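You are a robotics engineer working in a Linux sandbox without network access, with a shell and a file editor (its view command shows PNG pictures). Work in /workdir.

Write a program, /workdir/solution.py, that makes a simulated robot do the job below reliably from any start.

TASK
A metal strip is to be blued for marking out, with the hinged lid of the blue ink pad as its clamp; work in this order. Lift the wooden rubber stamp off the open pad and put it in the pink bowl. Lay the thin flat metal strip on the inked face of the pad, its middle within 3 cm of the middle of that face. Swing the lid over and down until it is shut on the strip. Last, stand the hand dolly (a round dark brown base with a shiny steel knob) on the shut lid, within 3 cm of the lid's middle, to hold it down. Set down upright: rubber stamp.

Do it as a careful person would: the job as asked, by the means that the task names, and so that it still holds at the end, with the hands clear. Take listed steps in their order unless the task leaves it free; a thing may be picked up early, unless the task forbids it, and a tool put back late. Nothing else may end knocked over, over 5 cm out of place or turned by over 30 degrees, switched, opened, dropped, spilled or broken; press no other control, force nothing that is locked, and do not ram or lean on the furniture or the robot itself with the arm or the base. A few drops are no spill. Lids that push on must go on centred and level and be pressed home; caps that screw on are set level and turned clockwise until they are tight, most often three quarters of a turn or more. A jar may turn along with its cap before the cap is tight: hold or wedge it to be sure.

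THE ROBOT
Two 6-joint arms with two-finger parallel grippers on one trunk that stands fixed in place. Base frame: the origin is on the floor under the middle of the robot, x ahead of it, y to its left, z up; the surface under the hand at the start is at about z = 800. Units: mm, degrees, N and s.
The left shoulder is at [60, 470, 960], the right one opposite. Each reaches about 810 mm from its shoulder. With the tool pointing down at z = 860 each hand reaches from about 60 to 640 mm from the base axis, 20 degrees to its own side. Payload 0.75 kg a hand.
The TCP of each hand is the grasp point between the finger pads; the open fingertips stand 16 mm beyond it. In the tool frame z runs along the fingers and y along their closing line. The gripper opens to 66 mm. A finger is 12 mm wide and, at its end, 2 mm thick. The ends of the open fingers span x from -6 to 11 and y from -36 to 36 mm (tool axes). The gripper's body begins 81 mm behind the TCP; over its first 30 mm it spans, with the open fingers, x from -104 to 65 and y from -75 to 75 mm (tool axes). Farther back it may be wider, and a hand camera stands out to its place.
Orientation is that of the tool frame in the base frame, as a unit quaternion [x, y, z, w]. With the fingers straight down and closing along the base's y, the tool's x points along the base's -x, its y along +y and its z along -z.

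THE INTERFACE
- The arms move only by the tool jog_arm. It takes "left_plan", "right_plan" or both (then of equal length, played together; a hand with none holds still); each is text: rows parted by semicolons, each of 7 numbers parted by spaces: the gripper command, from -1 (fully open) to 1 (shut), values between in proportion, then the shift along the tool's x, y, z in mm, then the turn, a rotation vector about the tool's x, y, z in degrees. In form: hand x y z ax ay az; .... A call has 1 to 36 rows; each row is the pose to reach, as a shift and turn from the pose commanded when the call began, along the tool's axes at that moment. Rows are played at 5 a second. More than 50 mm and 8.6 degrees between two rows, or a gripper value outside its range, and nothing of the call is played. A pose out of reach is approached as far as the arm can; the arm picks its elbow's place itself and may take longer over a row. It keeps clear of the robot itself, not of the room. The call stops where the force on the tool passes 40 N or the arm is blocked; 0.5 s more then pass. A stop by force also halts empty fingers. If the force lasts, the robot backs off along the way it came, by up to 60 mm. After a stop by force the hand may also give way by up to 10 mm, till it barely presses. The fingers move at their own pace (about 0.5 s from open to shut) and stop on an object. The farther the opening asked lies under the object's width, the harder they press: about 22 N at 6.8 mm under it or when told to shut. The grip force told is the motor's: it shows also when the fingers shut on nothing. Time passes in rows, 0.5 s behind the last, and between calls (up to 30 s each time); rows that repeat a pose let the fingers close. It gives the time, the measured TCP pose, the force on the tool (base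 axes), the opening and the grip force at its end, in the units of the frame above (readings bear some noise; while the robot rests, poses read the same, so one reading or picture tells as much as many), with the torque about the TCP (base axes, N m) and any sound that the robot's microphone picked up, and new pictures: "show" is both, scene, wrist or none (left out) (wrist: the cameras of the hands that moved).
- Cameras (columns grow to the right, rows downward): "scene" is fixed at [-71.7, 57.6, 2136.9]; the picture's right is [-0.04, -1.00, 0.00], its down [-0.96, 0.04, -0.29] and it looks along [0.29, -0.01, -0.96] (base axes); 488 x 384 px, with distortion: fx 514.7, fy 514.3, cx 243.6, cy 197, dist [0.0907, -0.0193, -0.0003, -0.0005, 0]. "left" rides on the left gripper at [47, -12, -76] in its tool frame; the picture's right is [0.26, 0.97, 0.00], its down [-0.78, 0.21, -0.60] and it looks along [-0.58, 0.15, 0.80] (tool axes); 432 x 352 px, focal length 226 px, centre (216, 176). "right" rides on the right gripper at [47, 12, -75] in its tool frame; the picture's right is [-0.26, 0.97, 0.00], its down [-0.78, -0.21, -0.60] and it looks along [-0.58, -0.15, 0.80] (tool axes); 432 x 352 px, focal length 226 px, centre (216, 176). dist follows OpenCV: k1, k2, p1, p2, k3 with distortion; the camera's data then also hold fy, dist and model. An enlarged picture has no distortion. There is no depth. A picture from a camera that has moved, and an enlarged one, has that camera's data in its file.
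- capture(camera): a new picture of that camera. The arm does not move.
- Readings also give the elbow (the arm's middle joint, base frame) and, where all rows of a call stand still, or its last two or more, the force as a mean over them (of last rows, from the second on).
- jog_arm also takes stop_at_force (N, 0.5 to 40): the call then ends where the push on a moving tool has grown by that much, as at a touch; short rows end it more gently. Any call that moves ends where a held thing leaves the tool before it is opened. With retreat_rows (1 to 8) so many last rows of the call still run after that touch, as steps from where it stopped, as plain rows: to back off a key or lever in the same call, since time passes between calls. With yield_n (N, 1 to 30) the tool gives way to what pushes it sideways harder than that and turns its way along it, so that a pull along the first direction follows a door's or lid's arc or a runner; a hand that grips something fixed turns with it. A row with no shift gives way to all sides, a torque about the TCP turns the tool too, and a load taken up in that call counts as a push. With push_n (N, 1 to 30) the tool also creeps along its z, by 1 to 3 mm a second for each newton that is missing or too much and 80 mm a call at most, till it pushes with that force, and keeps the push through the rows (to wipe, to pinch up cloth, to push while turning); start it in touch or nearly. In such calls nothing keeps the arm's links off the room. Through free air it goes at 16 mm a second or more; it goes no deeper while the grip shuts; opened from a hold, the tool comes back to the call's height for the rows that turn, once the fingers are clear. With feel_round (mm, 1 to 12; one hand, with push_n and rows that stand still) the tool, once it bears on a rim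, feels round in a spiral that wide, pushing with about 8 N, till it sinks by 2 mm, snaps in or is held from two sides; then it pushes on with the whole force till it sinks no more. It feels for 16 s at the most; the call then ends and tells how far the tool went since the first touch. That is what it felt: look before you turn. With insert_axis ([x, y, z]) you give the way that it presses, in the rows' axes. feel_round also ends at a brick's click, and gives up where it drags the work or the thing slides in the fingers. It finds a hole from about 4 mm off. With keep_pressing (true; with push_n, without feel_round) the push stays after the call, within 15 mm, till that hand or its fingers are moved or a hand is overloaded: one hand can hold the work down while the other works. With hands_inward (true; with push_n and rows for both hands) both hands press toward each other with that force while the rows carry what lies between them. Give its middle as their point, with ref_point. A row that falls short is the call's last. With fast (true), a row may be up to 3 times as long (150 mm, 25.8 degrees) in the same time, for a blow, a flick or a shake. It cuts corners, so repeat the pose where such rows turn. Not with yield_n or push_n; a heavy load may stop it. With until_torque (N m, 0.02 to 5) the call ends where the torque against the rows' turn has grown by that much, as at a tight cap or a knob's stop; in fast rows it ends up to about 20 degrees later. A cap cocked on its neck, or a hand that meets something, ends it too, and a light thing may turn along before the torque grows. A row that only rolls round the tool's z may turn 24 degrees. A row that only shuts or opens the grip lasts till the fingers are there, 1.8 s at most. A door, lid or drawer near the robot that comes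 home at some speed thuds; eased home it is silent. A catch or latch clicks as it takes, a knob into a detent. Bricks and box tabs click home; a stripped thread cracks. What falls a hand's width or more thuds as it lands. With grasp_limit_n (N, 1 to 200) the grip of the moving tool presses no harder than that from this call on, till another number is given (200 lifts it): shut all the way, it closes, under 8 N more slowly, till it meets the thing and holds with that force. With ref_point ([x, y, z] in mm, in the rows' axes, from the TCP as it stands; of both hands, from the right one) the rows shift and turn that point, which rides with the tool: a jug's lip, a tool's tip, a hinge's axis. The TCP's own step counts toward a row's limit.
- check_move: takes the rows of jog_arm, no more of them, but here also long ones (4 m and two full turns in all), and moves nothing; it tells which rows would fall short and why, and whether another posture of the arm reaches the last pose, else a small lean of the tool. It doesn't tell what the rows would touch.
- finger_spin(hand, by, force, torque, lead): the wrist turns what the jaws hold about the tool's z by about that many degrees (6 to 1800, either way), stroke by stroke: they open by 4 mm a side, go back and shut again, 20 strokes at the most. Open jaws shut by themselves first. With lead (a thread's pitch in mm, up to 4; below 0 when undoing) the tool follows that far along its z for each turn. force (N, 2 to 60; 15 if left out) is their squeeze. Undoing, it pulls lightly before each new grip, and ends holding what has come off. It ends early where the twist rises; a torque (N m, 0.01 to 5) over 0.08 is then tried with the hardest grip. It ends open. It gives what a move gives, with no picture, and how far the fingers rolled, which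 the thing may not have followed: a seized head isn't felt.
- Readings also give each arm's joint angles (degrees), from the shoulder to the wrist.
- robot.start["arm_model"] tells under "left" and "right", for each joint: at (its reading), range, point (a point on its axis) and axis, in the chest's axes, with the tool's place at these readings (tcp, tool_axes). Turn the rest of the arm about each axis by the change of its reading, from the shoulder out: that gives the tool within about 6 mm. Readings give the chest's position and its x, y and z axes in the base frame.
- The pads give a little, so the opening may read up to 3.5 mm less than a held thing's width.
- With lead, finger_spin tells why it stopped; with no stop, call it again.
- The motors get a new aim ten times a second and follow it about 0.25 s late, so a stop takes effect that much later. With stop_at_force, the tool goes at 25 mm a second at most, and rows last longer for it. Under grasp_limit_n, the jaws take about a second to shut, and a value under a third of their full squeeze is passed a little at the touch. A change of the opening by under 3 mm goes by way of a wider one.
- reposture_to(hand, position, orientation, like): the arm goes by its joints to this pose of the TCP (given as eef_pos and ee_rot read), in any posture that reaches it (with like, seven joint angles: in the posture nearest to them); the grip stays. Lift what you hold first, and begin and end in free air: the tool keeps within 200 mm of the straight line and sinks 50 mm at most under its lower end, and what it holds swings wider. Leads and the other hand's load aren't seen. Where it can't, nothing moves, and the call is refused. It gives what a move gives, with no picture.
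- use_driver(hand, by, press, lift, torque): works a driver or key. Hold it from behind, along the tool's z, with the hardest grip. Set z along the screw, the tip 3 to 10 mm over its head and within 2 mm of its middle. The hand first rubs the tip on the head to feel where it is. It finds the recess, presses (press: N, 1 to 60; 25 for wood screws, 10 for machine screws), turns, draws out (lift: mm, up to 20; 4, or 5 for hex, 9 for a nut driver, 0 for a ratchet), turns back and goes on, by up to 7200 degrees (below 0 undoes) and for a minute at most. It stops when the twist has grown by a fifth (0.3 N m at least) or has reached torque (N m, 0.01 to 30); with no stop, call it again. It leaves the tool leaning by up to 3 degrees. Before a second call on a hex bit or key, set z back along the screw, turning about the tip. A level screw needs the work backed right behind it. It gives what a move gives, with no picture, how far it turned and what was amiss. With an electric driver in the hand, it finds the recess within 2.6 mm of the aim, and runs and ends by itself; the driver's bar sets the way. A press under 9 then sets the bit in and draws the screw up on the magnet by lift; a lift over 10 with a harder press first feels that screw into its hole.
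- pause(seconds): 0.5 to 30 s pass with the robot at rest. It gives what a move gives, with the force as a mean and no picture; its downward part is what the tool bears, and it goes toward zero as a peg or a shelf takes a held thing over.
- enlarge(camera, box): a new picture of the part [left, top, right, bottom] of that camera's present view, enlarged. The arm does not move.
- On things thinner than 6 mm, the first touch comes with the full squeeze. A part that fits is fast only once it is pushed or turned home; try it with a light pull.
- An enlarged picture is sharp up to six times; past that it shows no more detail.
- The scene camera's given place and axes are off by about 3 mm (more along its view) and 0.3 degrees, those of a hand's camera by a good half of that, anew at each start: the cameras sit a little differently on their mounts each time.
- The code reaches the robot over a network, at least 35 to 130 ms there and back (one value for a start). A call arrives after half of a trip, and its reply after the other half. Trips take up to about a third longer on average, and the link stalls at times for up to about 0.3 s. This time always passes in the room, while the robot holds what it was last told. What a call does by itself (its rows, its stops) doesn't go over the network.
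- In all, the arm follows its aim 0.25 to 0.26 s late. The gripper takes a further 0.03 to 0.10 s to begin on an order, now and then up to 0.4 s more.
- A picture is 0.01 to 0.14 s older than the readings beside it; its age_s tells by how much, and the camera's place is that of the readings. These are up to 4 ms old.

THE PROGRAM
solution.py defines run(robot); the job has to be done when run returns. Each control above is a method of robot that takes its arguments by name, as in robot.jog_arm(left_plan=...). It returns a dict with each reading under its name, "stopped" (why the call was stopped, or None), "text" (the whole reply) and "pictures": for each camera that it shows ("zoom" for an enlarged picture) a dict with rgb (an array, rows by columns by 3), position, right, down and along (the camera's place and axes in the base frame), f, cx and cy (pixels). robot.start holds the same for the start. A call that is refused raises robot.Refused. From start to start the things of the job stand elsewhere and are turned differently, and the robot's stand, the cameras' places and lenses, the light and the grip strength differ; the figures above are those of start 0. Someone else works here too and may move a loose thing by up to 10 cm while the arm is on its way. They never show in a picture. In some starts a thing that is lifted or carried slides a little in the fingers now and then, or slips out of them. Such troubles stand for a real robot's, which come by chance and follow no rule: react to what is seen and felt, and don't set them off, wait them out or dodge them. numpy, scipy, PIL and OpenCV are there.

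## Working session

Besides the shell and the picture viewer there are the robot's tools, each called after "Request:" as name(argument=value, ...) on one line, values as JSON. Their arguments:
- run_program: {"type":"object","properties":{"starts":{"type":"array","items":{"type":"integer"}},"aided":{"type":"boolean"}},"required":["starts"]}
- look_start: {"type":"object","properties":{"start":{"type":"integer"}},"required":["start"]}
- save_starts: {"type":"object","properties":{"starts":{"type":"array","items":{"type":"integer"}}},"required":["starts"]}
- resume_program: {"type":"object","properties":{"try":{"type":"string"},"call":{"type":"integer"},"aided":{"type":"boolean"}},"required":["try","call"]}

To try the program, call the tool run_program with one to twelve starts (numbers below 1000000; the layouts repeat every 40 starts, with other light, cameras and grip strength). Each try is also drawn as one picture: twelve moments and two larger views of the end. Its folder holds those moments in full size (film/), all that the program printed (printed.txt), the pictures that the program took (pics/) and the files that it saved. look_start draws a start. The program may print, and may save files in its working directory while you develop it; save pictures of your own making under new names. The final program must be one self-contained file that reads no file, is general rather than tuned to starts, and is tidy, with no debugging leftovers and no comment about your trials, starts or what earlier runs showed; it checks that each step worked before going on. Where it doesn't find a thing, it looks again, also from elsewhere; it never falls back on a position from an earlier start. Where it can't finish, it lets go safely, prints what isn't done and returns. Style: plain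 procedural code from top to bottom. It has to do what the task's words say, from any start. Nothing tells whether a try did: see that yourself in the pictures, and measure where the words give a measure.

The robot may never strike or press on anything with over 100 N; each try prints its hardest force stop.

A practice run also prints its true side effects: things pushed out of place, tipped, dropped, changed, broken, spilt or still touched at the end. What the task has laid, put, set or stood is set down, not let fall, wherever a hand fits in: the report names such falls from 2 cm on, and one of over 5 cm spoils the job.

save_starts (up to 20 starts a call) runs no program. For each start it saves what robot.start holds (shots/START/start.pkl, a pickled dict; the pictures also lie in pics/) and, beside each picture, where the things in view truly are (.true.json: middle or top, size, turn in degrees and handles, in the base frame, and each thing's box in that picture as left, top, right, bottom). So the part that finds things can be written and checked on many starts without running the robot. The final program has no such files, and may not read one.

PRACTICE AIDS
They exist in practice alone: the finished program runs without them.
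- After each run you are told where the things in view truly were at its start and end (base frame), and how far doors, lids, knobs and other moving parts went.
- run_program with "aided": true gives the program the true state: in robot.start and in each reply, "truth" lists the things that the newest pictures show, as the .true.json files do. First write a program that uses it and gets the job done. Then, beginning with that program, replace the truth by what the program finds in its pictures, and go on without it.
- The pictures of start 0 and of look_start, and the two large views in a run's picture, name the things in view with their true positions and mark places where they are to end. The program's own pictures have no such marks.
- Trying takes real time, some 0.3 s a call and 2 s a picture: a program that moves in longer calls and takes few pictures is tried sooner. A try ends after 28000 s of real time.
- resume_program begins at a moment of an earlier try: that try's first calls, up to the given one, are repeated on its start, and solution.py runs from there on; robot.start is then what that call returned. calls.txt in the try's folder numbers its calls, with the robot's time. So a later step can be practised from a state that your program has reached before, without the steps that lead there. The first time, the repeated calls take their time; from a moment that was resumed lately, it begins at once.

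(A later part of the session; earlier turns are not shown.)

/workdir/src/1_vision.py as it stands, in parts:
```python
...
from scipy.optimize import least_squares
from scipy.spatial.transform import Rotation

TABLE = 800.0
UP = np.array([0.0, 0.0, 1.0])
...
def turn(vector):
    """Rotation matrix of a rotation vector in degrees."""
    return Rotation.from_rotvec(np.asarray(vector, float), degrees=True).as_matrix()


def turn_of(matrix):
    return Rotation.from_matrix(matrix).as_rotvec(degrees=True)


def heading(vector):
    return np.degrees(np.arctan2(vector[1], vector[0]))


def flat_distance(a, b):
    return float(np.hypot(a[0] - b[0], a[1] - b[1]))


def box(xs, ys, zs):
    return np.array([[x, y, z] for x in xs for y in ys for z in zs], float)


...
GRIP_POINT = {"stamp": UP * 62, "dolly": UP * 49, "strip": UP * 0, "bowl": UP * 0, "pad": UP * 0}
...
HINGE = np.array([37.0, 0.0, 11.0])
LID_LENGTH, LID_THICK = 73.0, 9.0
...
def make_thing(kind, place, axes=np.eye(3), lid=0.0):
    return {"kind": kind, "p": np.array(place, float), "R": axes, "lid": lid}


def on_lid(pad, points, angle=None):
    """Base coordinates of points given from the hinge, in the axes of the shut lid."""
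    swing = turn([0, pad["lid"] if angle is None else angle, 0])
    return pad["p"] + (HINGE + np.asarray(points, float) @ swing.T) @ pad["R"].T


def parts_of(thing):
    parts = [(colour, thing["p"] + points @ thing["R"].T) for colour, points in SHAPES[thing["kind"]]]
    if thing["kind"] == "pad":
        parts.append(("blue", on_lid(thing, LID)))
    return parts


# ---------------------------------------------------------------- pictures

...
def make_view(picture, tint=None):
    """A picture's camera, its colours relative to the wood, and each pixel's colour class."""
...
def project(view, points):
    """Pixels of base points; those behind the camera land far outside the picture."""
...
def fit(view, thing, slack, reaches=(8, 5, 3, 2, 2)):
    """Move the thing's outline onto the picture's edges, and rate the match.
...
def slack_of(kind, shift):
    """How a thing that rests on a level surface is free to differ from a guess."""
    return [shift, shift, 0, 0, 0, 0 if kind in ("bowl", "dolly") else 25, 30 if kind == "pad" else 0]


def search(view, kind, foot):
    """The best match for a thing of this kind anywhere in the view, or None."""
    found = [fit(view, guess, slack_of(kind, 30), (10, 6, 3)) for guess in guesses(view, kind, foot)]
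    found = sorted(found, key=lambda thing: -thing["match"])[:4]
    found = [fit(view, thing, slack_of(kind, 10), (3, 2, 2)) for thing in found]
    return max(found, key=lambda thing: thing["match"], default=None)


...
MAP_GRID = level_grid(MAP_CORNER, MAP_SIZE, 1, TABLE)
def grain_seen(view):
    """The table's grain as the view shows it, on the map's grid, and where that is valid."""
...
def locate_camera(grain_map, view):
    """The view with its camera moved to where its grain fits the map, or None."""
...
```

```bash
cd /workdir; sed -i 's/^from scipy.spatial.transform import Rotation/from scipy.spatial import ConvexHull\nfrom scipy.spatial.transform import Rotation/' src/1_vision.py
cat > src/2_motion.py <<'E'


# ---------------------------------------------------------------- moving the arms

HANDS = ("left", "right")
JOINTS = [0, 1, 3, 4, 5, 6]
OPEN, TIP = 66.0, 16.0


def make_rig(robot):
    """Everything that is known about the robot and the table."""
    rig = {"robot": robot, "now": robot.start, "things": {}, "tint": {},
           "map": np.zeros(MAP_GRID.shape[:2], np.float32)}
    for hand in HANDS:
        model = robot.start["arm_model"][hand]
        points = np.array(model["point"])[JOINTS] + robot.start["chest position"]
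        axes = np.array(model["axis"])[JOINTS]
        tcp = np.array(model["tcp"]) + robot.start["chest position"]
        rig[hand] = {"at": np.array(model["at"])[JOINTS], "range": np.array(model["range"])[JOINTS],
                     "points": points, "axes": axes / np.linalg.norm(axes, axis=1)[:, None], "tcp": tcp,
                     "tool": Rotation.from_matrix(np.array(model["tool_axes"]).T).as_matrix(),
                     "links": np.linalg.norm(np.diff([points[1], points[2], points[4], tcp], axis=0), axis=1),
                     "shoulder": points[1], "way": np.zeros(6), "opening": OPEN,
                     "shift": np.zeros(3), "twist": np.eye(3)}
    return rig


def forward(arm, angles):
    """The tool's place, axes and Jacobian (per degree) at these joint angles."""
    R, t, axes, points = np.eye(3), np.zeros(3), [], []
    for axis, point, change in zip(arm["axes"], arm["points"], np.radians(angles - arm["at"])):
        axes.append(R @ axis)
        points.append(R @ point + t)
        joint = cv2.Rodrigues(axis * change)[0]
        t, R = t + R @ (point - joint @ point), R @ joint
    p = R @ arm["tcp"] + t
    return p, R @ arm["tool"], np.c_[np.radians(np.cross(axes, p - np.array(points))), axes].T


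def inverse(arm, p, R, angles):
    """The joint angles near the given ones that put the tool at this pose."""
    scale = np.array([1, 1, 1, 3, 3, 3])
    for _ in range(25):
        place, axes, jacobian = forward(arm, angles)
        miss, jacobian = np.r_[p - place, turn_of(R @ axes.T)] * scale, jacobian * scale[:, None]
        step = np.linalg.solve(jacobian.T @ jacobian + 0.02 * np.eye(6), jacobian.T @ miss)
        angles = angles + step / max(1.0, np.abs(step).max() / 15)
        if np.abs(step).max() < 0.01:
            break
    return angles


def posture(arm, p, R):
    """How far the elbow and the wrist are bent, in degrees, with the tool at this pose."""
    upper, fore, hand = arm["links"]
    reach = p - R[:, 2] * hand - arm["shoulder"]
    length = np.linalg.norm(reach)
    elbow = np.arccos(np.clip((length ** 2 - upper ** 2 - fore ** 2) / (2 * upper * fore), -1, 1))
    droop = np.arcsin(reach[2] / length) - np.arctan2(upper * np.sin(elbow), fore + upper * np.cos(elbow))
    forearm = np.r_[reach[:2] / np.linalg.norm(reach[:2]) * np.cos(droop), np.sin(droop)]
    return np.degrees(elbow), np.degrees(np.arccos(np.clip(forearm @ R[:, 2], -1, 1)))


def friction_lag(arm, angles, way):
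    """How far each joint rests from its command after it has moved this way (+1, -1 or 0)."""
    p, R, _ = forward(arm, angles)
    lever = flat_distance(p - R[:, 2] * arm["links"][2], arm["shoulder"])
    rising = np.array([-0.12, -0.65, -0.4, -0.25, -0.3, -0.2])
    falling = np.array([0.12, max(0.6, 0.0045 * lever - 0.4), 0.6, 0.25, 0.35, 0.2])
    return (rising + falling) / 2 + way * (rising - falling) / 2


def read_pose(rig, hand):
    return np.array(rig["now"][hand + "_eef_pos"]), Rotation.from_quat(rig["now"][hand + "_ee_rot"]).as_matrix()


def tool_pose(rig, hand):
    """Where the tool truly is: its reading, corrected by what its camera last showed."""
    p, R = read_pose(rig, hand)
    return p + rig[hand]["shift"], rig[hand]["twist"] @ R


def between(a, b, step, degrees=5.0):
    """Evenly spaced poses after a, up to b."""
    swing = turn_of(b[1] @ a[1].T)
    count = int(np.ceil(max(np.linalg.norm(b[0] - a[0]) / step, np.linalg.norm(swing) / degrees, 1e-6)))
    return [(a[0] + (b[0] - a[0]) * k / count, turn(swing * k / count) @ a[1]) for k in range(1, count + 1)]


def jog(rig, hand, rows):
    """Play rows of (opening, shift, turn). True if nothing stopped them."""
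    plan = ";".join(" ".join(f"{value:.3f}" for value in (1 - 2 * opening / OPEN, *shift, *swing))
                    for opening, shift, swing in rows)
    rig["now"] = rig["robot"].jog_arm(**{hand + "_plan": plan})
    rig[hand]["opening"] = rows[-1][0]
    return rig["now"]["stopped"] is None


def move(rig, hand, poses, step=25.0):
    """Take the tool through these poses, step mm a row, leading each joint by its friction lag."""
    arm = rig[hand]
    path = [tool_pose(rig, hand)]
    for pose in poses:
        path += between(path[-1], pose, step)
    path = [(p - arm["shift"], arm["twist"].T @ R) for p, R in path[1:]]
    while path:
        angles = inverse(arm, *read_pose(rig, hand), np.array(rig["now"][hand + "_joint angles"])[JOINTS])
        aims = [forward(arm, angles - friction_lag(arm, angles, arm["way"]))[:2]]
        rested = angles
        while path and len(aims) < 31:
            angles = inverse(arm, *path.pop(0), angles)
            going = np.abs(angles - rested) > 0.12
            arm["way"] = np.where(going, np.sign(angles - rested), arm["way"])
            rested = np.where(going, angles, rested)
            aims += between(aims[-1], forward(arm, angles - friction_lag(arm, angles, arm["way"]))[:2], 48, 8)
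        p0, R0 = aims[0]
        if not jog(rig, hand, [(arm["opening"], R0.T @ (p - p0), turn_of(R0.T @ R)) for p, R in aims[1:37]]):
            return False
    return True


def settle(rig, hand, pose, within=2.0, step=25.0, via=()):
    """Move to a pose and correct until the tool rests there. True if it got there unhindered."""
    for poses in ([*via, pose], [pose], [pose], [pose], [pose]):
        if not move(rig, hand, poses, step):
            return False
        p, R = tool_pose(rig, hand)
        miss = np.linalg.norm(p - pose[0])
        if miss < within and np.linalg.norm(turn_of(R @ pose[1].T)) < within:
            break
    return miss < 3 * within + 4


def set_fingers(rig, hand, opening, rows=1):
    """Open or shut the fingers over so many rows; returns the opening that they reach."""
    openings = np.linspace(min(rig["now"][hand + "_width"], OPEN), opening, rows + 1)[1:]
    jog(rig, hand, [(value, np.zeros(3), np.zeros(3)) for value in (*openings, opening)])
    return rig["now"][hand + "_width"]


def touch_down(rig, hand, limit):
    """Lower the tool in small steps until it stalls on something; the soft joints keep that gentle."""
    top, shortfall = tool_pose(rig, hand)[0][2], 0.0
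    while top - tool_pose(rig, hand)[0][2] < limit:
        p, R = tool_pose(rig, hand)
        if not move(rig, hand, [(p - UP * 2.5, R)]):
            return True
        shortfall = max(0.0, shortfall + 2.5 - (p[2] - tool_pose(rig, hand)[0][2]))
        if shortfall > 4.5:
            return True
    return False


def tool_axes(azimuth, lean, roll=0.0):
    """Fingers down, leaning forward toward the azimuth, then rolled about their own axis."""
    return turn(UP * azimuth) @ turn([0, 180 - lean, 0]) @ turn(UP * roll)


def park(rig, hand):
    """Raise the hand and take it to its own side, out of the scene camera's sight lines."""
    p, R = tool_pose(rig, hand)
    home = (rig[hand]["shoulder"] + [190, 0, 80], tool_axes(0, 0))
    if np.linalg.norm(p - home[0]) > 40:
        inward = (rig[hand]["shoulder"] - p) * [1, 1, 0]
        rise = max(0.0, TABLE + 160 - p[2])
        move(rig, hand, [(p + UP * rise + inward / np.linalg.norm(inward) * rise * 0.3, R), home], 35)


# ---------------------------------------------------------------- keeping clear of things

def gripper_points(opening):
    """Points on the gripper's surface, in tool axes."""
    points = []
    for z in np.r_[TIP:-20:-6, -20:-85:-12]:
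        share = (TIP - z) / (TIP + 81)
        xs = np.linspace(-6 - 18 * share, 7 + 18 * share, 3)
        ys = opening / 2 + np.array([0, 0.5, 1]) * (3 + 39 * share)
        points.append(box(xs, np.r_[ys, -ys], [z]))
    points.append(box((-30, 0, 30), np.linspace(-75, 75, 9), (-81, -111)))
    points.append(box((35, 50, 65), (-28, -9, 9, 28), (-76, -95, -111)))
    points.append(box((-104, -80, -55), (-30, 0, 30), (-81, -111)))
    return np.vstack(points)


def obstacles(rig, without=()):
    """The known things as convex bodies, each given by the planes of its faces."""
    bodies = []
    for kind, thing in rig["things"].items():
        if kind in without:
            continue
        if kind == "bowl":
            wall = np.array([[44, 0, 0], [49, 0, 0], [80, 0, 56], [86, 0, 56]], float)
            bodies += [thing["p"] + np.vstack([wall @ turn(UP * a).T, wall @ turn(UP * (a + 30)).T])
                       for a in range(0, 360, 30)]
        elif kind == "pad":
            bodies.append(thing["p"] + box((-36, 36), (-55, 55), (0, 13)) @ thing["R"].T)
            if "lid" not in without:
                bodies.append(on_lid(thing, box((-LID_LENGTH - 4, 0), (-55, 55), (0, LID_THICK))))
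        else:
            bodies += [points for _, points in parts_of(thing)]
    return [(body.mean(0), np.linalg.norm(body - body.mean(0), axis=1).max(),
             np.unique(ConvexHull(body).equations.round(4), axis=0)) for body in bodies]


def clearance(bodies, points, pose):
    """The gap between points that ride with the tool and the nearest body, 30 mm at most."""
    placed = pose[0] + points @ pose[1].T
    gap = 30.0
    for middle, radius, planes in bodies:
        near = placed[np.linalg.norm(placed - middle, axis=1) < radius + gap]
        if len(near):
            gap = min(gap, (near @ planes[:, :3].T + planes[:, 3]).max(1).min())
    return gap


def strain(arm, poses):
    """Zero for poses that the arm takes with ease, more near its limits, infinite beyond them."""
    elbow, wrist = np.array([posture(arm, *pose) for pose in poses]).T
    if elbow.min() < 17 or elbow.max() > 150 or wrist.min() < 10 or wrist.max() > 120:
        return np.inf
    return 1.5 * max(0.0, 36 - elbow.min()) + max(0.0, 22 - wrist.min())


def crowding(gap):
    return np.inf if gap < 2 else 4 * max(0.0, 14 - gap)
E
cat > src/3_job.py <<'E'


# ---------------------------------------------------------------- looking

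FACE = 13.0
BOWL_FLOOR = 4.0
GOOD_MATCH = 0.6


def note(*a):
    print(*[np.round(v, 1) if isinstance(v, (np.ndarray, np.floating)) else round(v, 2) if isinstance(v, float) else v for v in a])


def take_view(rig, camera):
    view = make_view(rig["robot"].capture(camera=camera)["pictures"][camera], rig["tint"].get(camera))
    rig["tint"].setdefault(camera, view["tint"])
    return view


def close_view(rig, wide, place):
    """An enlarged scene picture of the table around a place; its grain goes into the map."""
    height, width = wide["rgb"].shape[:2]
    half = min(190 * wide["f"][0] / np.linalg.norm(place - wide["p"]), height / 2) * np.array([width / height, 1])
    middle = np.clip(project(wide, place), half, [width, height] - half)
    reply = rig["robot"].enlarge(camera="scene", box=[int(value) for value in (*(middle - half), *(middle + half))])
    view = make_view(reply["pictures"]["zoom"], wide["tint"])
    grain, valid = grain_seen(view)
    rig["map"][valid] = grain[valid]
    return view


def foot_height(rig, place):
    """The height of the surface on which a thing at this place would rest."""
    pad, bowl = rig["things"].get("pad"), rig["things"].get("bowl")
    if pad and (np.abs((place - pad["p"]) @ pad["R"])[:2] < (36, 55)).all():
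        return TABLE + (FACE if pad["lid"] > 30 else HINGE[2] + LID_THICK)
    if bowl and flat_distance(place, bowl["p"]) < 60:
        return TABLE + BOWL_FLOOR
    return TABLE


def refit(rig, view, thing, shift=10, reaches=(8, 5, 3, 2, 2)):
    foot = TABLE if thing["kind"] in ("pad", "bowl") else foot_height(rig, thing["p"])
    return fit(view, dict(thing, p=np.r_[thing["p"][:2], foot]), slack_of(thing["kind"], shift), reaches)


def survey(rig, closely):
    """Park the hands and find all things with the scene camera, the named ones in enlarged pictures."""
    for hand in HANDS:
        park(rig, hand)
    wide = take_view(rig, "scene")
    for kind in ("pad", "bowl", "stamp", "strip", "dolly"):
        thing = search(wide, kind, TABLE)
        if thing:
            thing = refit(rig, wide, thing)
            if kind in closely:
                thing = refit(rig, close_view(rig, wide, thing["p"]), thing)
            note("  scene", kind, thing["p"], heading(thing["R"][:, 0]), thing["lid"], thing["match"])
        if thing and thing["match"] > GOOD_MATCH:
            rig["things"][kind] = thing
        else:
            rig["things"].pop(kind, None)


def hand_view(rig, hand, locate=True):
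    """A picture from the hand's camera, with its true place; that also corrects the tool's pose."""
    arm, view = rig[hand], take_view(rig, hand)
    p, R = read_pose(rig, hand)
    lever, axes = view["p"] - p, view["R"]
    view = dict(view, p=p + arm["shift"] + arm["twist"] @ lever, R=arm["twist"] @ axes)
    located = locate and locate_camera(rig["map"], view)
    if located:
        arm["twist"] = located["R"] @ axes.T
        arm["shift"] = located["p"] - arm["twist"] @ lever - p
    if locate: note("  locate", hand, located and located["support"], arm["shift"], turn_of(arm["twist"]))
    return located or view


# ---------------------------------------------------------------- picking and placing

WIDTH = {"stamp": 28.0, "dolly": 36.0, "strip": 16.0}


def azimuth_to(rig, hand, place):
    return heading(place - rig[hand]["shoulder"])


def grip_pose(thing, R, along=0.0):
    """The tool's pose with axes R that grips the thing."""
    if thing["kind"] == "strip":
        lean = abs(R[2, 0])
        tip = R @ [0.5 + 5.5 * np.clip(-R[2, 0] / 0.25, -1, 1), 0, TIP]
        lowest = TIP * R[2, 2] - 6 * lean
        return np.r_[(thing["p"] + thing["R"][:, 1] * along - tip)[:2], thing["p"][2] - lowest], R
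    return thing["p"] + thing["R"] @ GRIP_POINT[thing["kind"]] - R[:, 2] * 4, R


def stand_off(pose, distance):
    """A pose back along the fingers and above the given one."""
    return pose[0] + (UP - pose[1][:, 2]) / np.linalg.norm(UP - pose[1][:, 2]) * distance, pose[1]


def raised(pose, height):
    return pose[0] + UP * height, pose[1]


def plan_knob(rig, kind, goal):
    """The hand and the lean, the same at both ends, that carry an upright thing to its goal."""
    thing, bodies, points = rig["things"][kind], obstacles(rig, [kind]), gripper_points(OPEN - 10)
    plans = []
    for hand in HANDS:
        for lean in range(0, 66, 4):
            for aside in (0, -20, 20):
                take = grip_pose(thing, tool_axes(azimuth_to(rig, hand, thing["p"]) + aside, lean))
                put = grip_pose(dict(thing, p=goal), tool_axes(azimuth_to(rig, hand, goal), lean))
                cost = lean + abs(aside) / 3 + strain(rig[hand], [take, stand_off(take, 60), raised(take, 50),
                                                                  put, raised(put, 60)])
                if np.isfinite(cost):
                    cost += crowding(min(clearance(bodies, points, pose) for pose in (take, put)))
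                    plans.append({"cost": cost, "hand": hand, "take": take[1], "put": put[1], "along": 0.0,
                                  "opening": OPEN})
    return min((plan for plan in plans if np.isfinite(plan["cost"])), key=lambda plan: plan["cost"], default=None)


def plan_strip(rig, goal):
    """The hand and the grip across the strip's width that carry it to its goal."""
    strip, bodies, points = rig["things"]["strip"], obstacles(rig, ["strip"]), gripper_points(36)
    plans = []
    for hand in HANDS:
        radial = azimuth_to(rig, hand, strip["p"])
        for side in (90, -90):
            azimuth = heading(strip["R"][:, 0]) + side
            if abs((azimuth - radial + 180) % 360 - 180) > 110:
                continue
            for lean in range(0, 56, 4):
                for along in (0.0, -8.0, 8.0):
                    take = grip_pose(strip, tool_axes(azimuth, lean), along)
                    cost = lean + abs(along) + strain(rig[hand], [take, stand_off(take, 70)])
                    if not np.isfinite(cost):
                        continue
                    cost += crowding(min(clearance(bodies, points, pose) for pose in (take, stand_off(take, 35))))
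                    for extra in range(0, 28, 4):
                        put = grip_pose(dict(strip, p=goal), tool_axes(azimuth_to(rig, hand, goal), lean + extra))
                        plans.append({"cost": cost + extra * 0.6 + strain(rig[hand], [put, raised(put, 40)]),
                                      "hand": hand, "take": take[1], "put": put[1], "along": along, "opening": 36.0})
    return min((plan for plan in plans if np.isfinite(plan["cost"])), key=lambda plan: plan["cost"], default=None)


def approach(rig, hand, pose):
    """Come to a pose from above, over everything on the table."""
    rise = max(0.0, TABLE + 150 - pose[0][2])
    inward = (rig[hand]["shoulder"] - pose[0]) * [1, 1, 0]
    above = pose[0] + UP * rise + inward / np.linalg.norm(inward) * (10 + rise * 0.3), pose[1]
    return settle(rig, hand, pose, 5, 30, [above])


def pick(rig, kind, plan):
    """Grip a thing, correcting by the hand's camera on the way down. True if the fingers hold it."""
    hand, thing = plan["hand"], rig["things"][kind]
    note("pick", kind, hand, plan["cost"], "lean", np.degrees(np.arccos(-plan["take"][2, 2])), np.degrees(np.arccos(-plan["put"][2, 2])), plan["along"])
    rig[hand]["opening"] = OPEN
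    if not approach(rig, hand, stand_off(grip_pose(thing, plan["take"], plan["along"]), 70)):
        return False
    seen = refit(rig, hand_view(rig, hand), thing, 15, (14, 8, 5, 3, 2))
    note("  hand", seen["p"] - thing["p"], seen["match"])
    if seen["match"] < GOOD_MATCH:
        return False
    rig[hand]["opening"] = plan["opening"]
    hover = 10 if kind == "strip" else 0
    for _ in range(3):
        pose = raised(grip_pose(seen, plan["take"], plan["along"]), hover)
        if not settle(rig, hand, pose, 2, 12):
            return False
        thing = seen
        seen = fit(hand_view(rig, hand, False), thing, [8, 8, 3, 0, 0, 0 if kind == "dolly" else 10, 0], (14, 8, 5, 3, 2))
        miss = raised(grip_pose(seen, plan["take"], plan["along"]), hover)[0] - tool_pose(rig, hand)[0]
        note("  near", seen["p"] - thing["p"], seen["match"], "miss", miss)
        if seen["match"] < GOOD_MATCH:
            return False
        if np.hypot(*miss[:2]) < 2.5 and abs(miss[2]) < 4:
            break
    if kind == "strip":
        z = tool_pose(rig, hand)[0][2]
        note("  touch", touch_down(rig, hand, 22), z - tool_pose(rig, hand)[0][2], miss[2])
    width = set_fingers(rig, hand, 0.0, 4)
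    note("  width", width, rig["now"][hand + "_gripper_force"])
    p, R = tool_pose(rig, hand)
    rig["held"] = dict(seen, p=R.T @ (seen["p"] - p) * [1, 0, 1], R=R.T @ seen["R"])
    return -6 < width - WIDTH[kind] < 4


def in_hand(rig, hand):
    p, R = tool_pose(rig, hand)
    return dict(rig["held"], p=p + R @ rig["held"]["p"], R=R @ rig["held"]["R"])


def check_hold(rig, hand, view):
    """Measure how the thing now sits in the fingers. True if it is still there."""
    before = in_hand(rig, hand)
    seen = fit(view, before, [4, 4, 4, 6, 6, 6, 0], (12, 8, 5, 3, 2))
    p, R = tool_pose(rig, hand)
    g = GRIP_POINT[seen["kind"]]
    note("  hold", R.T @ (seen["p"] + seen["R"] @ g - before["p"] - before["R"] @ g), R.T @ turn_of(seen["R"] @ before["R"].T), seen["match"], rig["now"][hand + "_width"])
    if seen["match"] > GOOD_MATCH:
        rig["held"] = dict(seen, p=R.T @ (seen["p"] - p), R=R.T @ seen["R"])
    return rig["now"][hand + "_width"] > WIDTH[seen["kind"]] / 2


def carry_path(rig, hand, start, end):
    """Poses from start to end that pass as low as is safe over the things on the table."""
    held = rig["held"]
    load = np.vstack([points for _, points in parts_of(held)])
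    points = np.vstack([gripper_points(WIDTH[held["kind"]]), load, (load + np.roll(load, 1, 0)) / 2])
    bodies = obstacles(rig, [held["kind"]])
    path = [start] + between(start, end, 15)
    heights = []
    for p, R in path:
        rise = 0.0
        while clearance(bodies, points, (p + UP * rise, R)) < 14 and rise < 150:
            rise += 4
        heights.append(p[2] + rise)
    return [(np.r_[p[:2], max(heights[max(0, i - 1):i + 2])], R) for i, (p, R) in enumerate(path)]


def put_pose(rig, goal, R):
    """The tool's pose with axes R that brings the held thing's middle over the goal, resting on it."""
    held = dict(rig["held"], p=R @ rig["held"]["p"], R=R @ rig["held"]["R"])
    lowest = min(points[:, 2].min() for _, points in parts_of(held)) - 4 * (held["kind"] == "stamp")
    return goal - np.r_[held["p"][:2], lowest], R


def goal_of(rig, kind):
    if kind == "stamp":
        return rig["things"]["bowl"]["p"] + UP * BOWL_FLOOR
    return rig["things"]["pad"]["p"] + UP * (FACE if kind == "strip" else HINGE[2] + LID_THICK) - rig["things"]["pad"]["R"][:, 0] * 6 * (kind == "strip")


def place(rig, kind, plan):
    """Carry the held thing to its goal, set it down and let go."""
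    hand, base = plan["hand"], "bowl" if kind == "stamp" else "pad"
    move(rig, hand, [raised(tool_pose(rig, hand), 22)], 8)
    if not check_hold(rig, hand, hand_view(rig, hand, False)):
        return False
    above = raised(put_pose(rig, goal_of(rig, kind), plan["put"]), 62 if kind == "stamp" else 30)
    path = carry_path(rig, hand, tool_pose(rig, hand), above)
    move(rig, hand, path, 20)
    view = hand_view(rig, hand)
    if not check_hold(rig, hand, view):
        return False
    seen = refit(rig, view, rig["things"][base], 15, (14, 8, 5, 3, 2))
    note("  base", seen["p"] - rig["things"][base]["p"], seen["match"])
    if seen["match"] > GOOD_MATCH:
        rig["things"][base] = seen
    pose = put_pose(rig, goal_of(rig, kind), plan["put"])
    settle(rig, hand, raised(pose, 8), 3, 10, [(np.r_[pose[0][:2], tool_pose(rig, hand)[0][2]], pose[1])])
    note("  touch", touch_down(rig, hand, 20), tool_pose(rig, hand)[0] - pose[0], "upright", in_hand(rig, hand)["R"][:, 2] * 57)
    check_hold(rig, hand, hand_view(rig, hand, False))
    set_fingers(rig, hand, WIDTH[kind] + (14 if kind == "strip" else 26), 4)
    return True


def withdraw(rig, hand):
    if rig["now"][hand + "_width"] < 10:
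        set_fingers(rig, hand, 30)
    move(rig, hand, [stand_off(tool_pose(rig, hand), 65)], 15)
    rig[hand]["opening"] = OPEN


# ---------------------------------------------------------------- the lid

def lid_path(pad, R, side):
    """Tool poses in which the shut fingers get behind the lid's top edge and follow it down."""
    fingers = R[:, 2] @ pad["R"]
    parallel = 90 - np.degrees(np.arctan2(fingers[0], -fingers[2]))
    poses = []
    for angle, gap in [(pad["lid"], 16)] + [(angle, 6) for angle in np.r_[pad["lid"]:6:-6, 6]]:
        edge = on_lid(pad, [-LID_LENGTH, side, LID_THICK], angle)
        tip = edge + pad["R"] @ turn([0, min(angle, parallel), 0]) @ [16, 0, gap]
        poses.append((tip - R[:, 2] * (TIP - 4), R))
    return poses


def plan_lid(rig):
    pad, bodies, points = rig["things"]["pad"], obstacles(rig, ["pad", "strip"]), gripper_points(0)
    plans = []
    for hand in HANDS:
        for side in (-28, 28):
            for lean in range(0, 56, 4):
                for aside in (0, -20, 20):
                    R = tool_axes(azimuth_to(rig, hand, pad["p"]) + aside, lean)
                    path = lid_path(pad, R, side)
                    forward_lean = np.degrees(np.arcsin(R[:, 2] @ pad["R"][:, 0]))
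                    cost = lean / 2 + max(0, forward_lean) + abs(aside) / 8
                    cost += strain(rig[hand], [stand_off(path[0], 35), *path[::4]])
                    if np.isfinite(cost):
                        cost += crowding(min(clearance(bodies, points, pose) for pose in path[::-3]))
                        plans.append({"cost": cost, "hand": hand, "R": R, "side": side})
    return min((plan for plan in plans if np.isfinite(plan["cost"])), key=lambda plan: plan["cost"], default=None)


def shut_lid(rig, plan):
    hand, pad = plan["hand"], rig["things"]["pad"]
    note("lid", hand, plan["cost"], "lean", np.degrees(np.arccos(-plan["R"][2, 2])), heading(-plan["R"][:, 0]), plan["side"])
    rig[hand]["opening"] = OPEN
    approach(rig, hand, stand_off(lid_path(pad, plan["R"], plan["side"])[0], 75))
    seen = refit(rig, hand_view(rig, hand), pad, 15, (14, 8, 5, 3, 2))
    note("  hand", seen["p"] - pad["p"], seen["lid"], seen["match"])
    path = lid_path(seen, plan["R"], plan["side"])
    set_fingers(rig, hand, 0.0)
    settle(rig, hand, path[0], 2.5, 12, [stand_off(path[0], 35)])
    for k in range(1, len(path), 5):
        move(rig, hand, path[k:k + 5], 5)
        v = hand_view(rig, hand, False)
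        note("  at", tool_pose(rig, hand)[0] - path[k:k + 5][-1][0], [l for l in rig["now"]["text"].split("\n") if "sound" in l or "hear" in l])
    note("  touch", touch_down(rig, hand, 25), tool_pose(rig, hand)[0] - path[-1][0])
    move(rig, hand, [stand_off(tool_pose(rig, hand), 50)], 15)
    rig[hand]["opening"] = OPEN


def run(robot):
    rig = make_rig(robot)
    survey(rig, ("pad", "bowl"))
    plan = plan_knob(rig, "stamp", goal_of(rig, "stamp"))
    if pick(rig, "stamp", plan):
        place(rig, "stamp", plan)
    withdraw(rig, plan["hand"])
    survey(rig, ("pad", "strip"))
    plan = plan_strip(rig, goal_of(rig, "strip"))
    if pick(rig, "strip", plan):
        place(rig, "strip", plan)
    withdraw(rig, plan["hand"])
    survey(rig, ("pad",))
    shut_lid(rig, plan_lid(rig))
    survey(rig, ("pad", "dolly"))
    plan = plan_knob(rig, "dolly", goal_of(rig, "dolly"))
    if pick(rig, "dolly", plan):
        place(rig, "dolly", plan)
    withdraw(rig, plan["hand"])
    survey(rig, ("pad",))
E
cat > dev/harness.py <<'E'
import pickle,io,contextlib,traceback,numpy as np,sys
np.set_printoptions(suppress=True,linewidth=200)
class Spy:
    def __init__(s,r): s.r=r; s.log=[('start',{},r.start)]; s.start=r.start; s.Refused=r.Refused
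    def __getattr__(s,n):
        f=getattr(s.r,n)
        def g(**k):
            o=f(**k); s.log.append((n,k,o))
            if o.get('stopped'): print('!! stopped',len(s.log)-1,o['stopped'])
            for l in o['text'].split('\n'):
                if n=='jog_arm' and not l.startswith(('clock','left_','right_','chest')) and 'joints allow' not in l: print('!!',len(s.log)-1,l[:170])
            return o
        return g
def go(robot,extra=None):
    spy=Spy(robot); ns={'SPY':spy}
    src=''.join(open(f'/workdir/src/{f}').read() for f in ('1_vision.py','2_motion.py','3_job.py'))
    open('all.py','w').write(src)
    with open('debug.txt','w') as f, contextlib.redirect_stdout(f):
        try:
            exec(compile(src,'all.py','exec'),ns)
            if extra: exec(extra,ns)
            ns['run'](spy)
        except Exception: traceback.print_exc(file=f); traceback.print_exc(limit=-1)
    pickle.dump(spy.log,open('log.pkl','wb'))
E
cat > solution.py <<'E'
import sys; sys.path.insert(0,'/workdir/dev')
import harness
def run(robot): harness.go(robot)
E
cat > dev/tp.py <<'E'
import sys,json,pickle,time,types
for f in ('1_vision.py','2_motion.py','3_job.py'): exec(open('src/'+f).read())
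np.set_printoptions(suppress=True,linewidth=200,precision=1)
L=lambda R:int(round(np.degrees(np.arccos(-R[2,2]))))
for s in map(int,sys.argv[1:]):
    S=pickle.load(open(f'shots/{s}/start.pkl','rb')); T={t['name']:t.get('centre',t.get('top')) for t in json.load(open(f'shots/{s}/pics/000_scene.true.json'))['things']}
    rig=make_rig(types.SimpleNamespace(start=S)); t0=time.time()
    for k,n,z in (('pad','ink pad',800),('stamp','rubber stamp',813),('strip','aluminium offcut',800),('dolly','hand dolly',800),('bowl','pink bowl',800)):
        rig['things'][k]=make_thing(k,[*T[n][:2],z],lid=120.6)
    o=f'{s:2d}'
    def sh(p): return ' None' if p is None else f" {p['hand'][0]} c{p['cost']:3.0f} "+(f"{L(p['take']):2d}/{L(p['put']):2d}" if 'take' in p else f"{L(p['R'])} {p['side']}")
    o+=' stamp'+sh(plan_knob(rig,'stamp',goal_of(rig,'stamp'))); rig['things']['stamp']['p']=goal_of(rig,'stamp')
    o+=' | strip'+sh(plan_strip(rig,goal_of(rig,'strip'))); rig['things']['strip']['p']=goal_of(rig,'strip')
    o+=' | lid'+sh(plan_lid(rig)); rig['things']['pad']['lid']=0
    o+=' | dolly'+sh(plan_knob(rig,'dolly',goal_of(rig,'dolly')))
    print(o,f'{time.time()-t0:.1f}s')
E
python3 dev/tp.py $(seq 0 39)
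```

```text
 0 stamp r c 32 32/32 | strip l c  0  0/ 0 | lid l c  0 0 28 | dolly l c  0  0/ 0 0.4s
 1 stamp r c 59 48/48 | strip l c  0  0/ 0 | lid l c 25 20 28 | dolly l c  6  4/ 4 0.3s
 2 stamp r c 37 36/36 | strip l c 43 36/48 | lid r c 70 48 -28 | dolly r c 42 32/32 0.2s
 3 stamp r c 24 24/24 | strip l c  0  0/ 0 | lid l c  0 0 -28 | dolly l c  0  0/ 0 0.4s
 4 stamp r c 50 48/48 | strip l c 10  0/16 | lid l c 40 40 28 | dolly r c 52 44/44 0.2s
 5 stamp l c114 64/64 | strip l c  0  0/ 0 | lid l c 18 12 28 | dolly l c 13 12/12 0.3s
 6 stamp l c119 60/60 | strip l c 28 28/28 | lid l c 80 52 28 | dolly l c 33 28/28 0.2s
 7 stamp r c 40 40/40 | strip l c  0  0/ 0 | lid l c 19 16 28 | dolly l c  4  4/ 4 0.3s
 8 stamp r c 15 12/12 | strip l c  0  0/ 0 | lid l c  3 0 28 | dolly l c  0  0/ 0 0.5s
 9 stamp r c 34 32/32 | strip l c 24 24/24 | lid l c 40 40 28 | dolly l c 24 24/24 0.3s
10 stamp r c 32 32/32 | strip l c 10  0/16 | lid r c 26 28 -28 | dolly r c 16 16/16 0.3s
11 stamp r c 37 36/36 | strip l c 24 24/24 | lid l c 36 36 28 | dolly r c 51 40/40 0.2s/workdir/dev/tp.py:4: RuntimeWarning: invalid value encountered in arccos
  L=lambda R:int(round(np.degrees(np.arccos(-R[2,2]))))
Traceback (most recent call last):
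  File "/workdir/dev/tp.py", line 14, in <module>
    o+=' | lid'+sh(plan_lid(rig)); rig['things']['pad']['lid']=0
                ~~^^^^^^^^^^^^^^^
  File "/workdir/dev/tp.py", line 11, in sh
    def sh(p): return ' None' if p is None else f" {p['hand'][0]} c{p['cost']:3.0f} "+(f"{L(p['take']):2d}/{L(p['put']):2d}" if 'take' in p else f"{L(p['R'])} {p['side']}")
                                                                                                                                                    ~^^^^^^^^
  File "/workdir/dev/tp.py", line 4, in <lambda>
    L=lambda R:int(round(np.degrees(np.arccos(-R[2,2]))))
                   ~~~~~^^^^^^^^^^^^^^^^^^^^^^^^^^^^^^^^
ValueError: cannot convert float NaN to integer
```

```bash
cd /workdir && ls && wc -l src/* dev/* && cat src/1_vision.py
```

```text
dev
pics
runs
shots
solution.py
src
start0
     366 src/1_vision.py
     225 src/2_motion.py
     339 src/3_job.py
       0 dev/__pycache__
    9097 dev/a.png
      16 dev/an1.py
      30 dev/an2.py
   12975 dev/b.png
      40 dev/col.py
      24 dev/harness.py
      26 dev/kin.py
      32 dev/lib.py
    8644 dev/m0.png
    8318 dev/m10.png
    8916 dev/m20.png
    9883 dev/m30.png
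      27 dev/mod.py
       8 dev/mont.py
      18 dev/reach.py
      33 dev/reg.py
      63 dev/reg2.py
      18 dev/side.py
      14 dev/tab.py
      16 dev/tp.py
      14 dev/tv.py
   59142 totalwc: dev/__pycache__: Is a directory
```

```bash
cd /workdir && cat src/2_motion.py
```

```text
# ---------------------------------------------------------------- moving the arms

HANDS = ("left", "right")
JOINTS = [0, 1, 3, 4, 5, 6]
OPEN, TIP = 66.0, 16.0


def make_rig(robot):
    """Everything that is known about the robot and the table."""
    rig = {"robot": robot, "now": robot.start, "things": {}, "tint": {},
           "map": np.zeros(MAP_GRID.shape[:2], np.float32)}
    for hand in HANDS:
        model = robot.start["arm_model"][hand]
        points = np.array(model["point"])[JOINTS] + robot.start["chest position"]
        axes = np.array(model["axis"])[JOINTS]
        tcp = np.array(model["tcp"]) + robot.start["chest position"]
        rig[hand] = {"at": np.array(model["at"])[JOINTS], "range": np.array(model["range"])[JOINTS],
                     "points": points, "axes": axes / np.linalg.norm(axes, axis=1)[:, None], "tcp": tcp,
                     "tool": Rotation.from_matrix(np.array(model["tool_axes"]).T).as_matrix(),
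                     "links": np.linalg.norm(np.diff([points[1], points[2], points[4], tcp], axis=0), axis=1),
                     "shoulder": points[1], "way": np.zeros(6), "opening": OPEN,
                     "shift": np.zeros(3), "twist": np.eye(3)}
    return rig


def forward(arm, angles):
    """The tool's place, axes and Jacobian (per degree) at these joint angles."""
    R, t, axes, points = np.eye(3), np.zeros(3), [], []
    for axis, point, change in zip(arm["axes"], arm["points"], np.radians(angles - arm["at"])):
        axes.append(R @ axis)
        points.append(R @ point + t)
        joint = cv2.Rodrigues(axis * change)[0]
        t, R = t + R @ (point - joint @ point), R @ joint
    p = R @ arm["tcp"] + t
    return p, R @ arm["tool"], np.c_[np.radians(np.cross(axes, p - np.array(points))), axes].T


def inverse(arm, p, R, angles):
    """The joint angles near the given ones that put the tool at this pose."""
    scale = np.array([1, 1, 1, 3, 3, 3])
    for _ in range(25):
        place, axes, jacobian = forward(arm, angles)
        miss, jacobian = np.r_[p - place, turn_of(R @ axes.T)] * scale, jacobian * scale[:, None]
        step = np.linalg.solve(jacobian.T @ jacobian + 0.02 * np.eye(6), jacobian.T @ miss)
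        angles = angles + step / max(1.0, np.abs(step).max() / 15)
        if np.abs(step).max() < 0.01:
            break
    return angles


def posture(arm, p, R):
    """How far the elbow and the wrist are bent, in degrees, with the tool at this pose."""
    upper, fore, hand = arm["links"]
    reach = p - R[:, 2] * hand - arm["shoulder"]
    length = np.linalg.norm(reach)
    elbow = np.arccos(np.clip((length ** 2 - upper ** 2 - fore ** 2) / (2 * upper * fore), -1, 1))
    droop = np.arcsin(reach[2] / length) - np.arctan2(upper * np.sin(elbow), fore + upper * np.cos(elbow))
    forearm = np.r_[reach[:2] / np.linalg.norm(reach[:2]) * np.cos(droop), np.sin(droop)]
    return np.degrees(elbow), np.degrees(np.arccos(np.clip(forearm @ R[:, 2], -1, 1)))


def friction_lag(arm, angles, way):
    """How far each joint rests from its command after it has moved this way (+1, -1 or 0)."""
    p, R, _ = forward(arm, angles)
    lever = flat_distance(p - R[:, 2] * arm["links"][2], arm["shoulder"])
    rising = np.array([-0.12, -0.65, -0.4, -0.25, -0.3, -0.2])
    falling = np.array([0.12, max(0.6, 0.0045 * lever - 0.4), 0.6, 0.25, 0.35, 0.2])
    return (rising + falling) / 2 + way * (rising - falling) / 2


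def read_pose(rig, hand):
    return np.array(rig["now"][hand + "_eef_pos"]), Rotation.from_quat(rig["now"][hand + "_ee_rot"]).as_matrix()


def tool_pose(rig, hand):
    """Where the tool truly is: its reading, corrected by what its camera last showed."""
    p, R = read_pose(rig, hand)
    return p + rig[hand]["shift"], rig[hand]["twist"] @ R


def between(a, b, step, degrees=5.0):
    """Evenly spaced poses after a, up to b."""
    swing = turn_of(b[1] @ a[1].T)
    count = int(np.ceil(max(np.linalg.norm(b[0] - a[0]) / step, np.linalg.norm(swing) / degrees, 1e-6)))
    return [(a[0] + (b[0] - a[0]) * k / count, turn(swing * k / count) @ a[1]) for k in range(1, count + 1)]


def jog(rig, hand, rows):
    """Play rows of (opening, shift, turn). True if nothing stopped them."""
    plan = ";".join(" ".join(f"{value:.3f}" for value in (1 - 2 * opening / OPEN, *shift, *swing))
                    for opening, shift, swing in rows)
    rig["now"] = rig["robot"].jog_arm(**{hand + "_plan": plan})
    rig[hand]["opening"] = rows[-1][0]
    return rig["now"]["stopped"] is None


def move(rig, hand, poses, step=25.0):
    """Take the tool through these poses, step mm a row, leading each joint by its friction lag."""
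    arm = rig[hand]
    path = [tool_pose(rig, hand)]
    for pose in poses:
        path += between(path[-1], pose, step)
    path = [(p - arm["shift"], arm["twist"].T @ R) for p, R in path[1:]]
    while path:
        angles = inverse(arm, *read_pose(rig, hand), np.array(rig["now"][hand + "_joint angles"])[JOINTS])
        aims = [forward(arm, angles - friction_lag(arm, angles, arm["way"]))[:2]]
        rested = angles
        while path and len(aims) < 31:
            angles = inverse(arm, *path.pop(0), angles)
            going = np.abs(angles - rested) > 0.12
            arm["way"] = np.where(going, np.sign(angles - rested), arm["way"])
            rested = np.where(going, angles, rested)
            aims += between(aims[-1], forward(arm, angles - friction_lag(arm, angles, arm["way"]))[:2], 48, 8)
        p0, R0 = aims[0]
        if not jog(rig, hand, [(arm["opening"], R0.T @ (p - p0), turn_of(R0.T @ R)) for p, R in aims[1:37]]):
            return False
    return True


def settle(rig, hand, pose, within=2.0, step=25.0, via=()):
    """Move to a pose and correct until the tool rests there. True if it got there unhindered."""
    for poses in ([*via, pose], [pose], [pose], [pose], [pose]):
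        if not move(rig, hand, poses, step):
            return False
        p, R = tool_pose(rig, hand)
        miss = np.linalg.norm(p - pose[0])
        if miss < within and np.linalg.norm(turn_of(R @ pose[1].T)) < within:
            break
    return miss < 3 * within + 4


def set_fingers(rig, hand, opening, rows=1):
    """Open or shut the fingers over so many rows; returns the opening that they reach."""
    openings = np.linspace(min(rig["now"][hand + "_width"], OPEN), opening, rows + 1)[1:]
    jog(rig, hand, [(value, np.zeros(3), np.zeros(3)) for value in (*openings, opening)])
    return rig["now"][hand + "_width"]


def touch_down(rig, hand, limit):
    """Lower the tool in small steps until it stalls on something; the soft joints keep that gentle."""
    top, shortfall = tool_pose(rig, hand)[0][2], 0.0
    while top - tool_pose(rig, hand)[0][2] < limit:
        p, R = tool_pose(rig, hand)
        if not move(rig, hand, [(p - UP * 2.5, R)]):
            return True
        shortfall = max(0.0, shortfall + 2.5 - (p[2] - tool_pose(rig, hand)[0][2]))
        if shortfall > 4.5:
            return True
    return False


def tool_axes(azimuth, lean, roll=0.0):
    """Fingers down, leaning forward toward the azimuth, then rolled about their own axis."""
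    return turn(UP * azimuth) @ turn([0, 180 - lean, 0]) @ turn(UP * roll)


def park(rig, hand):
    """Raise the hand and take it to its own side, out of the scene camera's sight lines."""
    p, R = tool_pose(rig, hand)
    home = (rig[hand]["shoulder"] + [190, 0, 80], tool_axes(0, 0))
    if np.linalg.norm(p - home[0]) > 40:
        inward = (rig[hand]["shoulder"] - p) * [1, 1, 0]
        rise = max(0.0, TABLE + 160 - p[2])
        move(rig, hand, [(p + UP * rise + inward / np.linalg.norm(inward) * rise * 0.3, R), home], 35)


# ---------------------------------------------------------------- keeping clear of things

def gripper_points(opening):
    """Points on the gripper's surface, in tool axes."""
    points = []
    for z in np.r_[TIP:-20:-6, -20:-85:-12]:
        share = (TIP - z) / (TIP + 81)
        xs = np.linspace(-6 - 18 * share, 7 + 18 * share, 3)
        ys = opening / 2 + np.array([0, 0.5, 1]) * (3 + 39 * share)
        points.append(box(xs, np.r_[ys, -ys], [z]))
    points.append(box((-30, 0, 30), np.linspace(-75, 75, 9), (-81, -111)))
    points.append(box((35, 50, 65), (-28, -9, 9, 28), (-76, -95, -111)))
    points.append(box((-104, -80, -55), (-30, 0, 30), (-81, -111)))
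    return np.vstack(points)


def obstacles(rig, without=()):
    """The known things as convex bodies, each given by the planes of its faces."""
    bodies = []
    for kind, thing in rig["things"].items():
        if kind in without:
            continue
        if kind == "bowl":
            wall = np.array([[44, 0, 0], [49, 0, 0], [80, 0, 56], [86, 0, 56]], float)
            bodies += [thing["p"] + np.vstack([wall @ turn(UP * a).T, wall @ turn(UP * (a + 30)).T])
                       for a in range(0, 360, 30)]
        elif kind == "pad":
            bodies.append(thing["p"] + box((-36, 36), (-55, 55), (0, 13)) @ thing["R"].T)
            if "lid" not in without:
                bodies.append(on_lid(thing, box((-LID_LENGTH - 4, 0), (-55, 55), (0, LID_THICK))))
        else:
            bodies += [points for _, points in parts_of(thing)]
    return [(body.mean(0), np.linalg.norm(body - body.mean(0), axis=1).max(),
             np.unique(ConvexHull(body).equations.round(4), axis=0)) for body in bodies]


def clearance(bodies, points, pose):
    """The gap between points that ride with the tool and the nearest body, 30 mm at most."""
    placed = pose[0] + points @ pose[1].T
    gap = 30.0
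    for middle, radius, planes in bodies:
        near = placed[np.linalg.norm(placed - middle, axis=1) < radius + gap]
        if len(near):
            gap = min(gap, (near @ planes[:, :3].T + planes[:, 3]).max(1).min())
    return gap


def strain(arm, poses):
    """Zero for poses that the arm takes with ease, more near its limits, infinite beyond them."""
    elbow, wrist = np.array([posture(arm, *pose) for pose in poses]).T
    if elbow.min() < 17 or elbow.max() > 150 or wrist.min() < 10 or wrist.max() > 120:
        return np.inf
    return 1.5 * max(0.0, 36 - elbow.min()) + max(0.0, 22 - wrist.min())


def crowding(gap):
    return np.inf if gap < 2 else 4 * max(0.0, 14 - gap)
```

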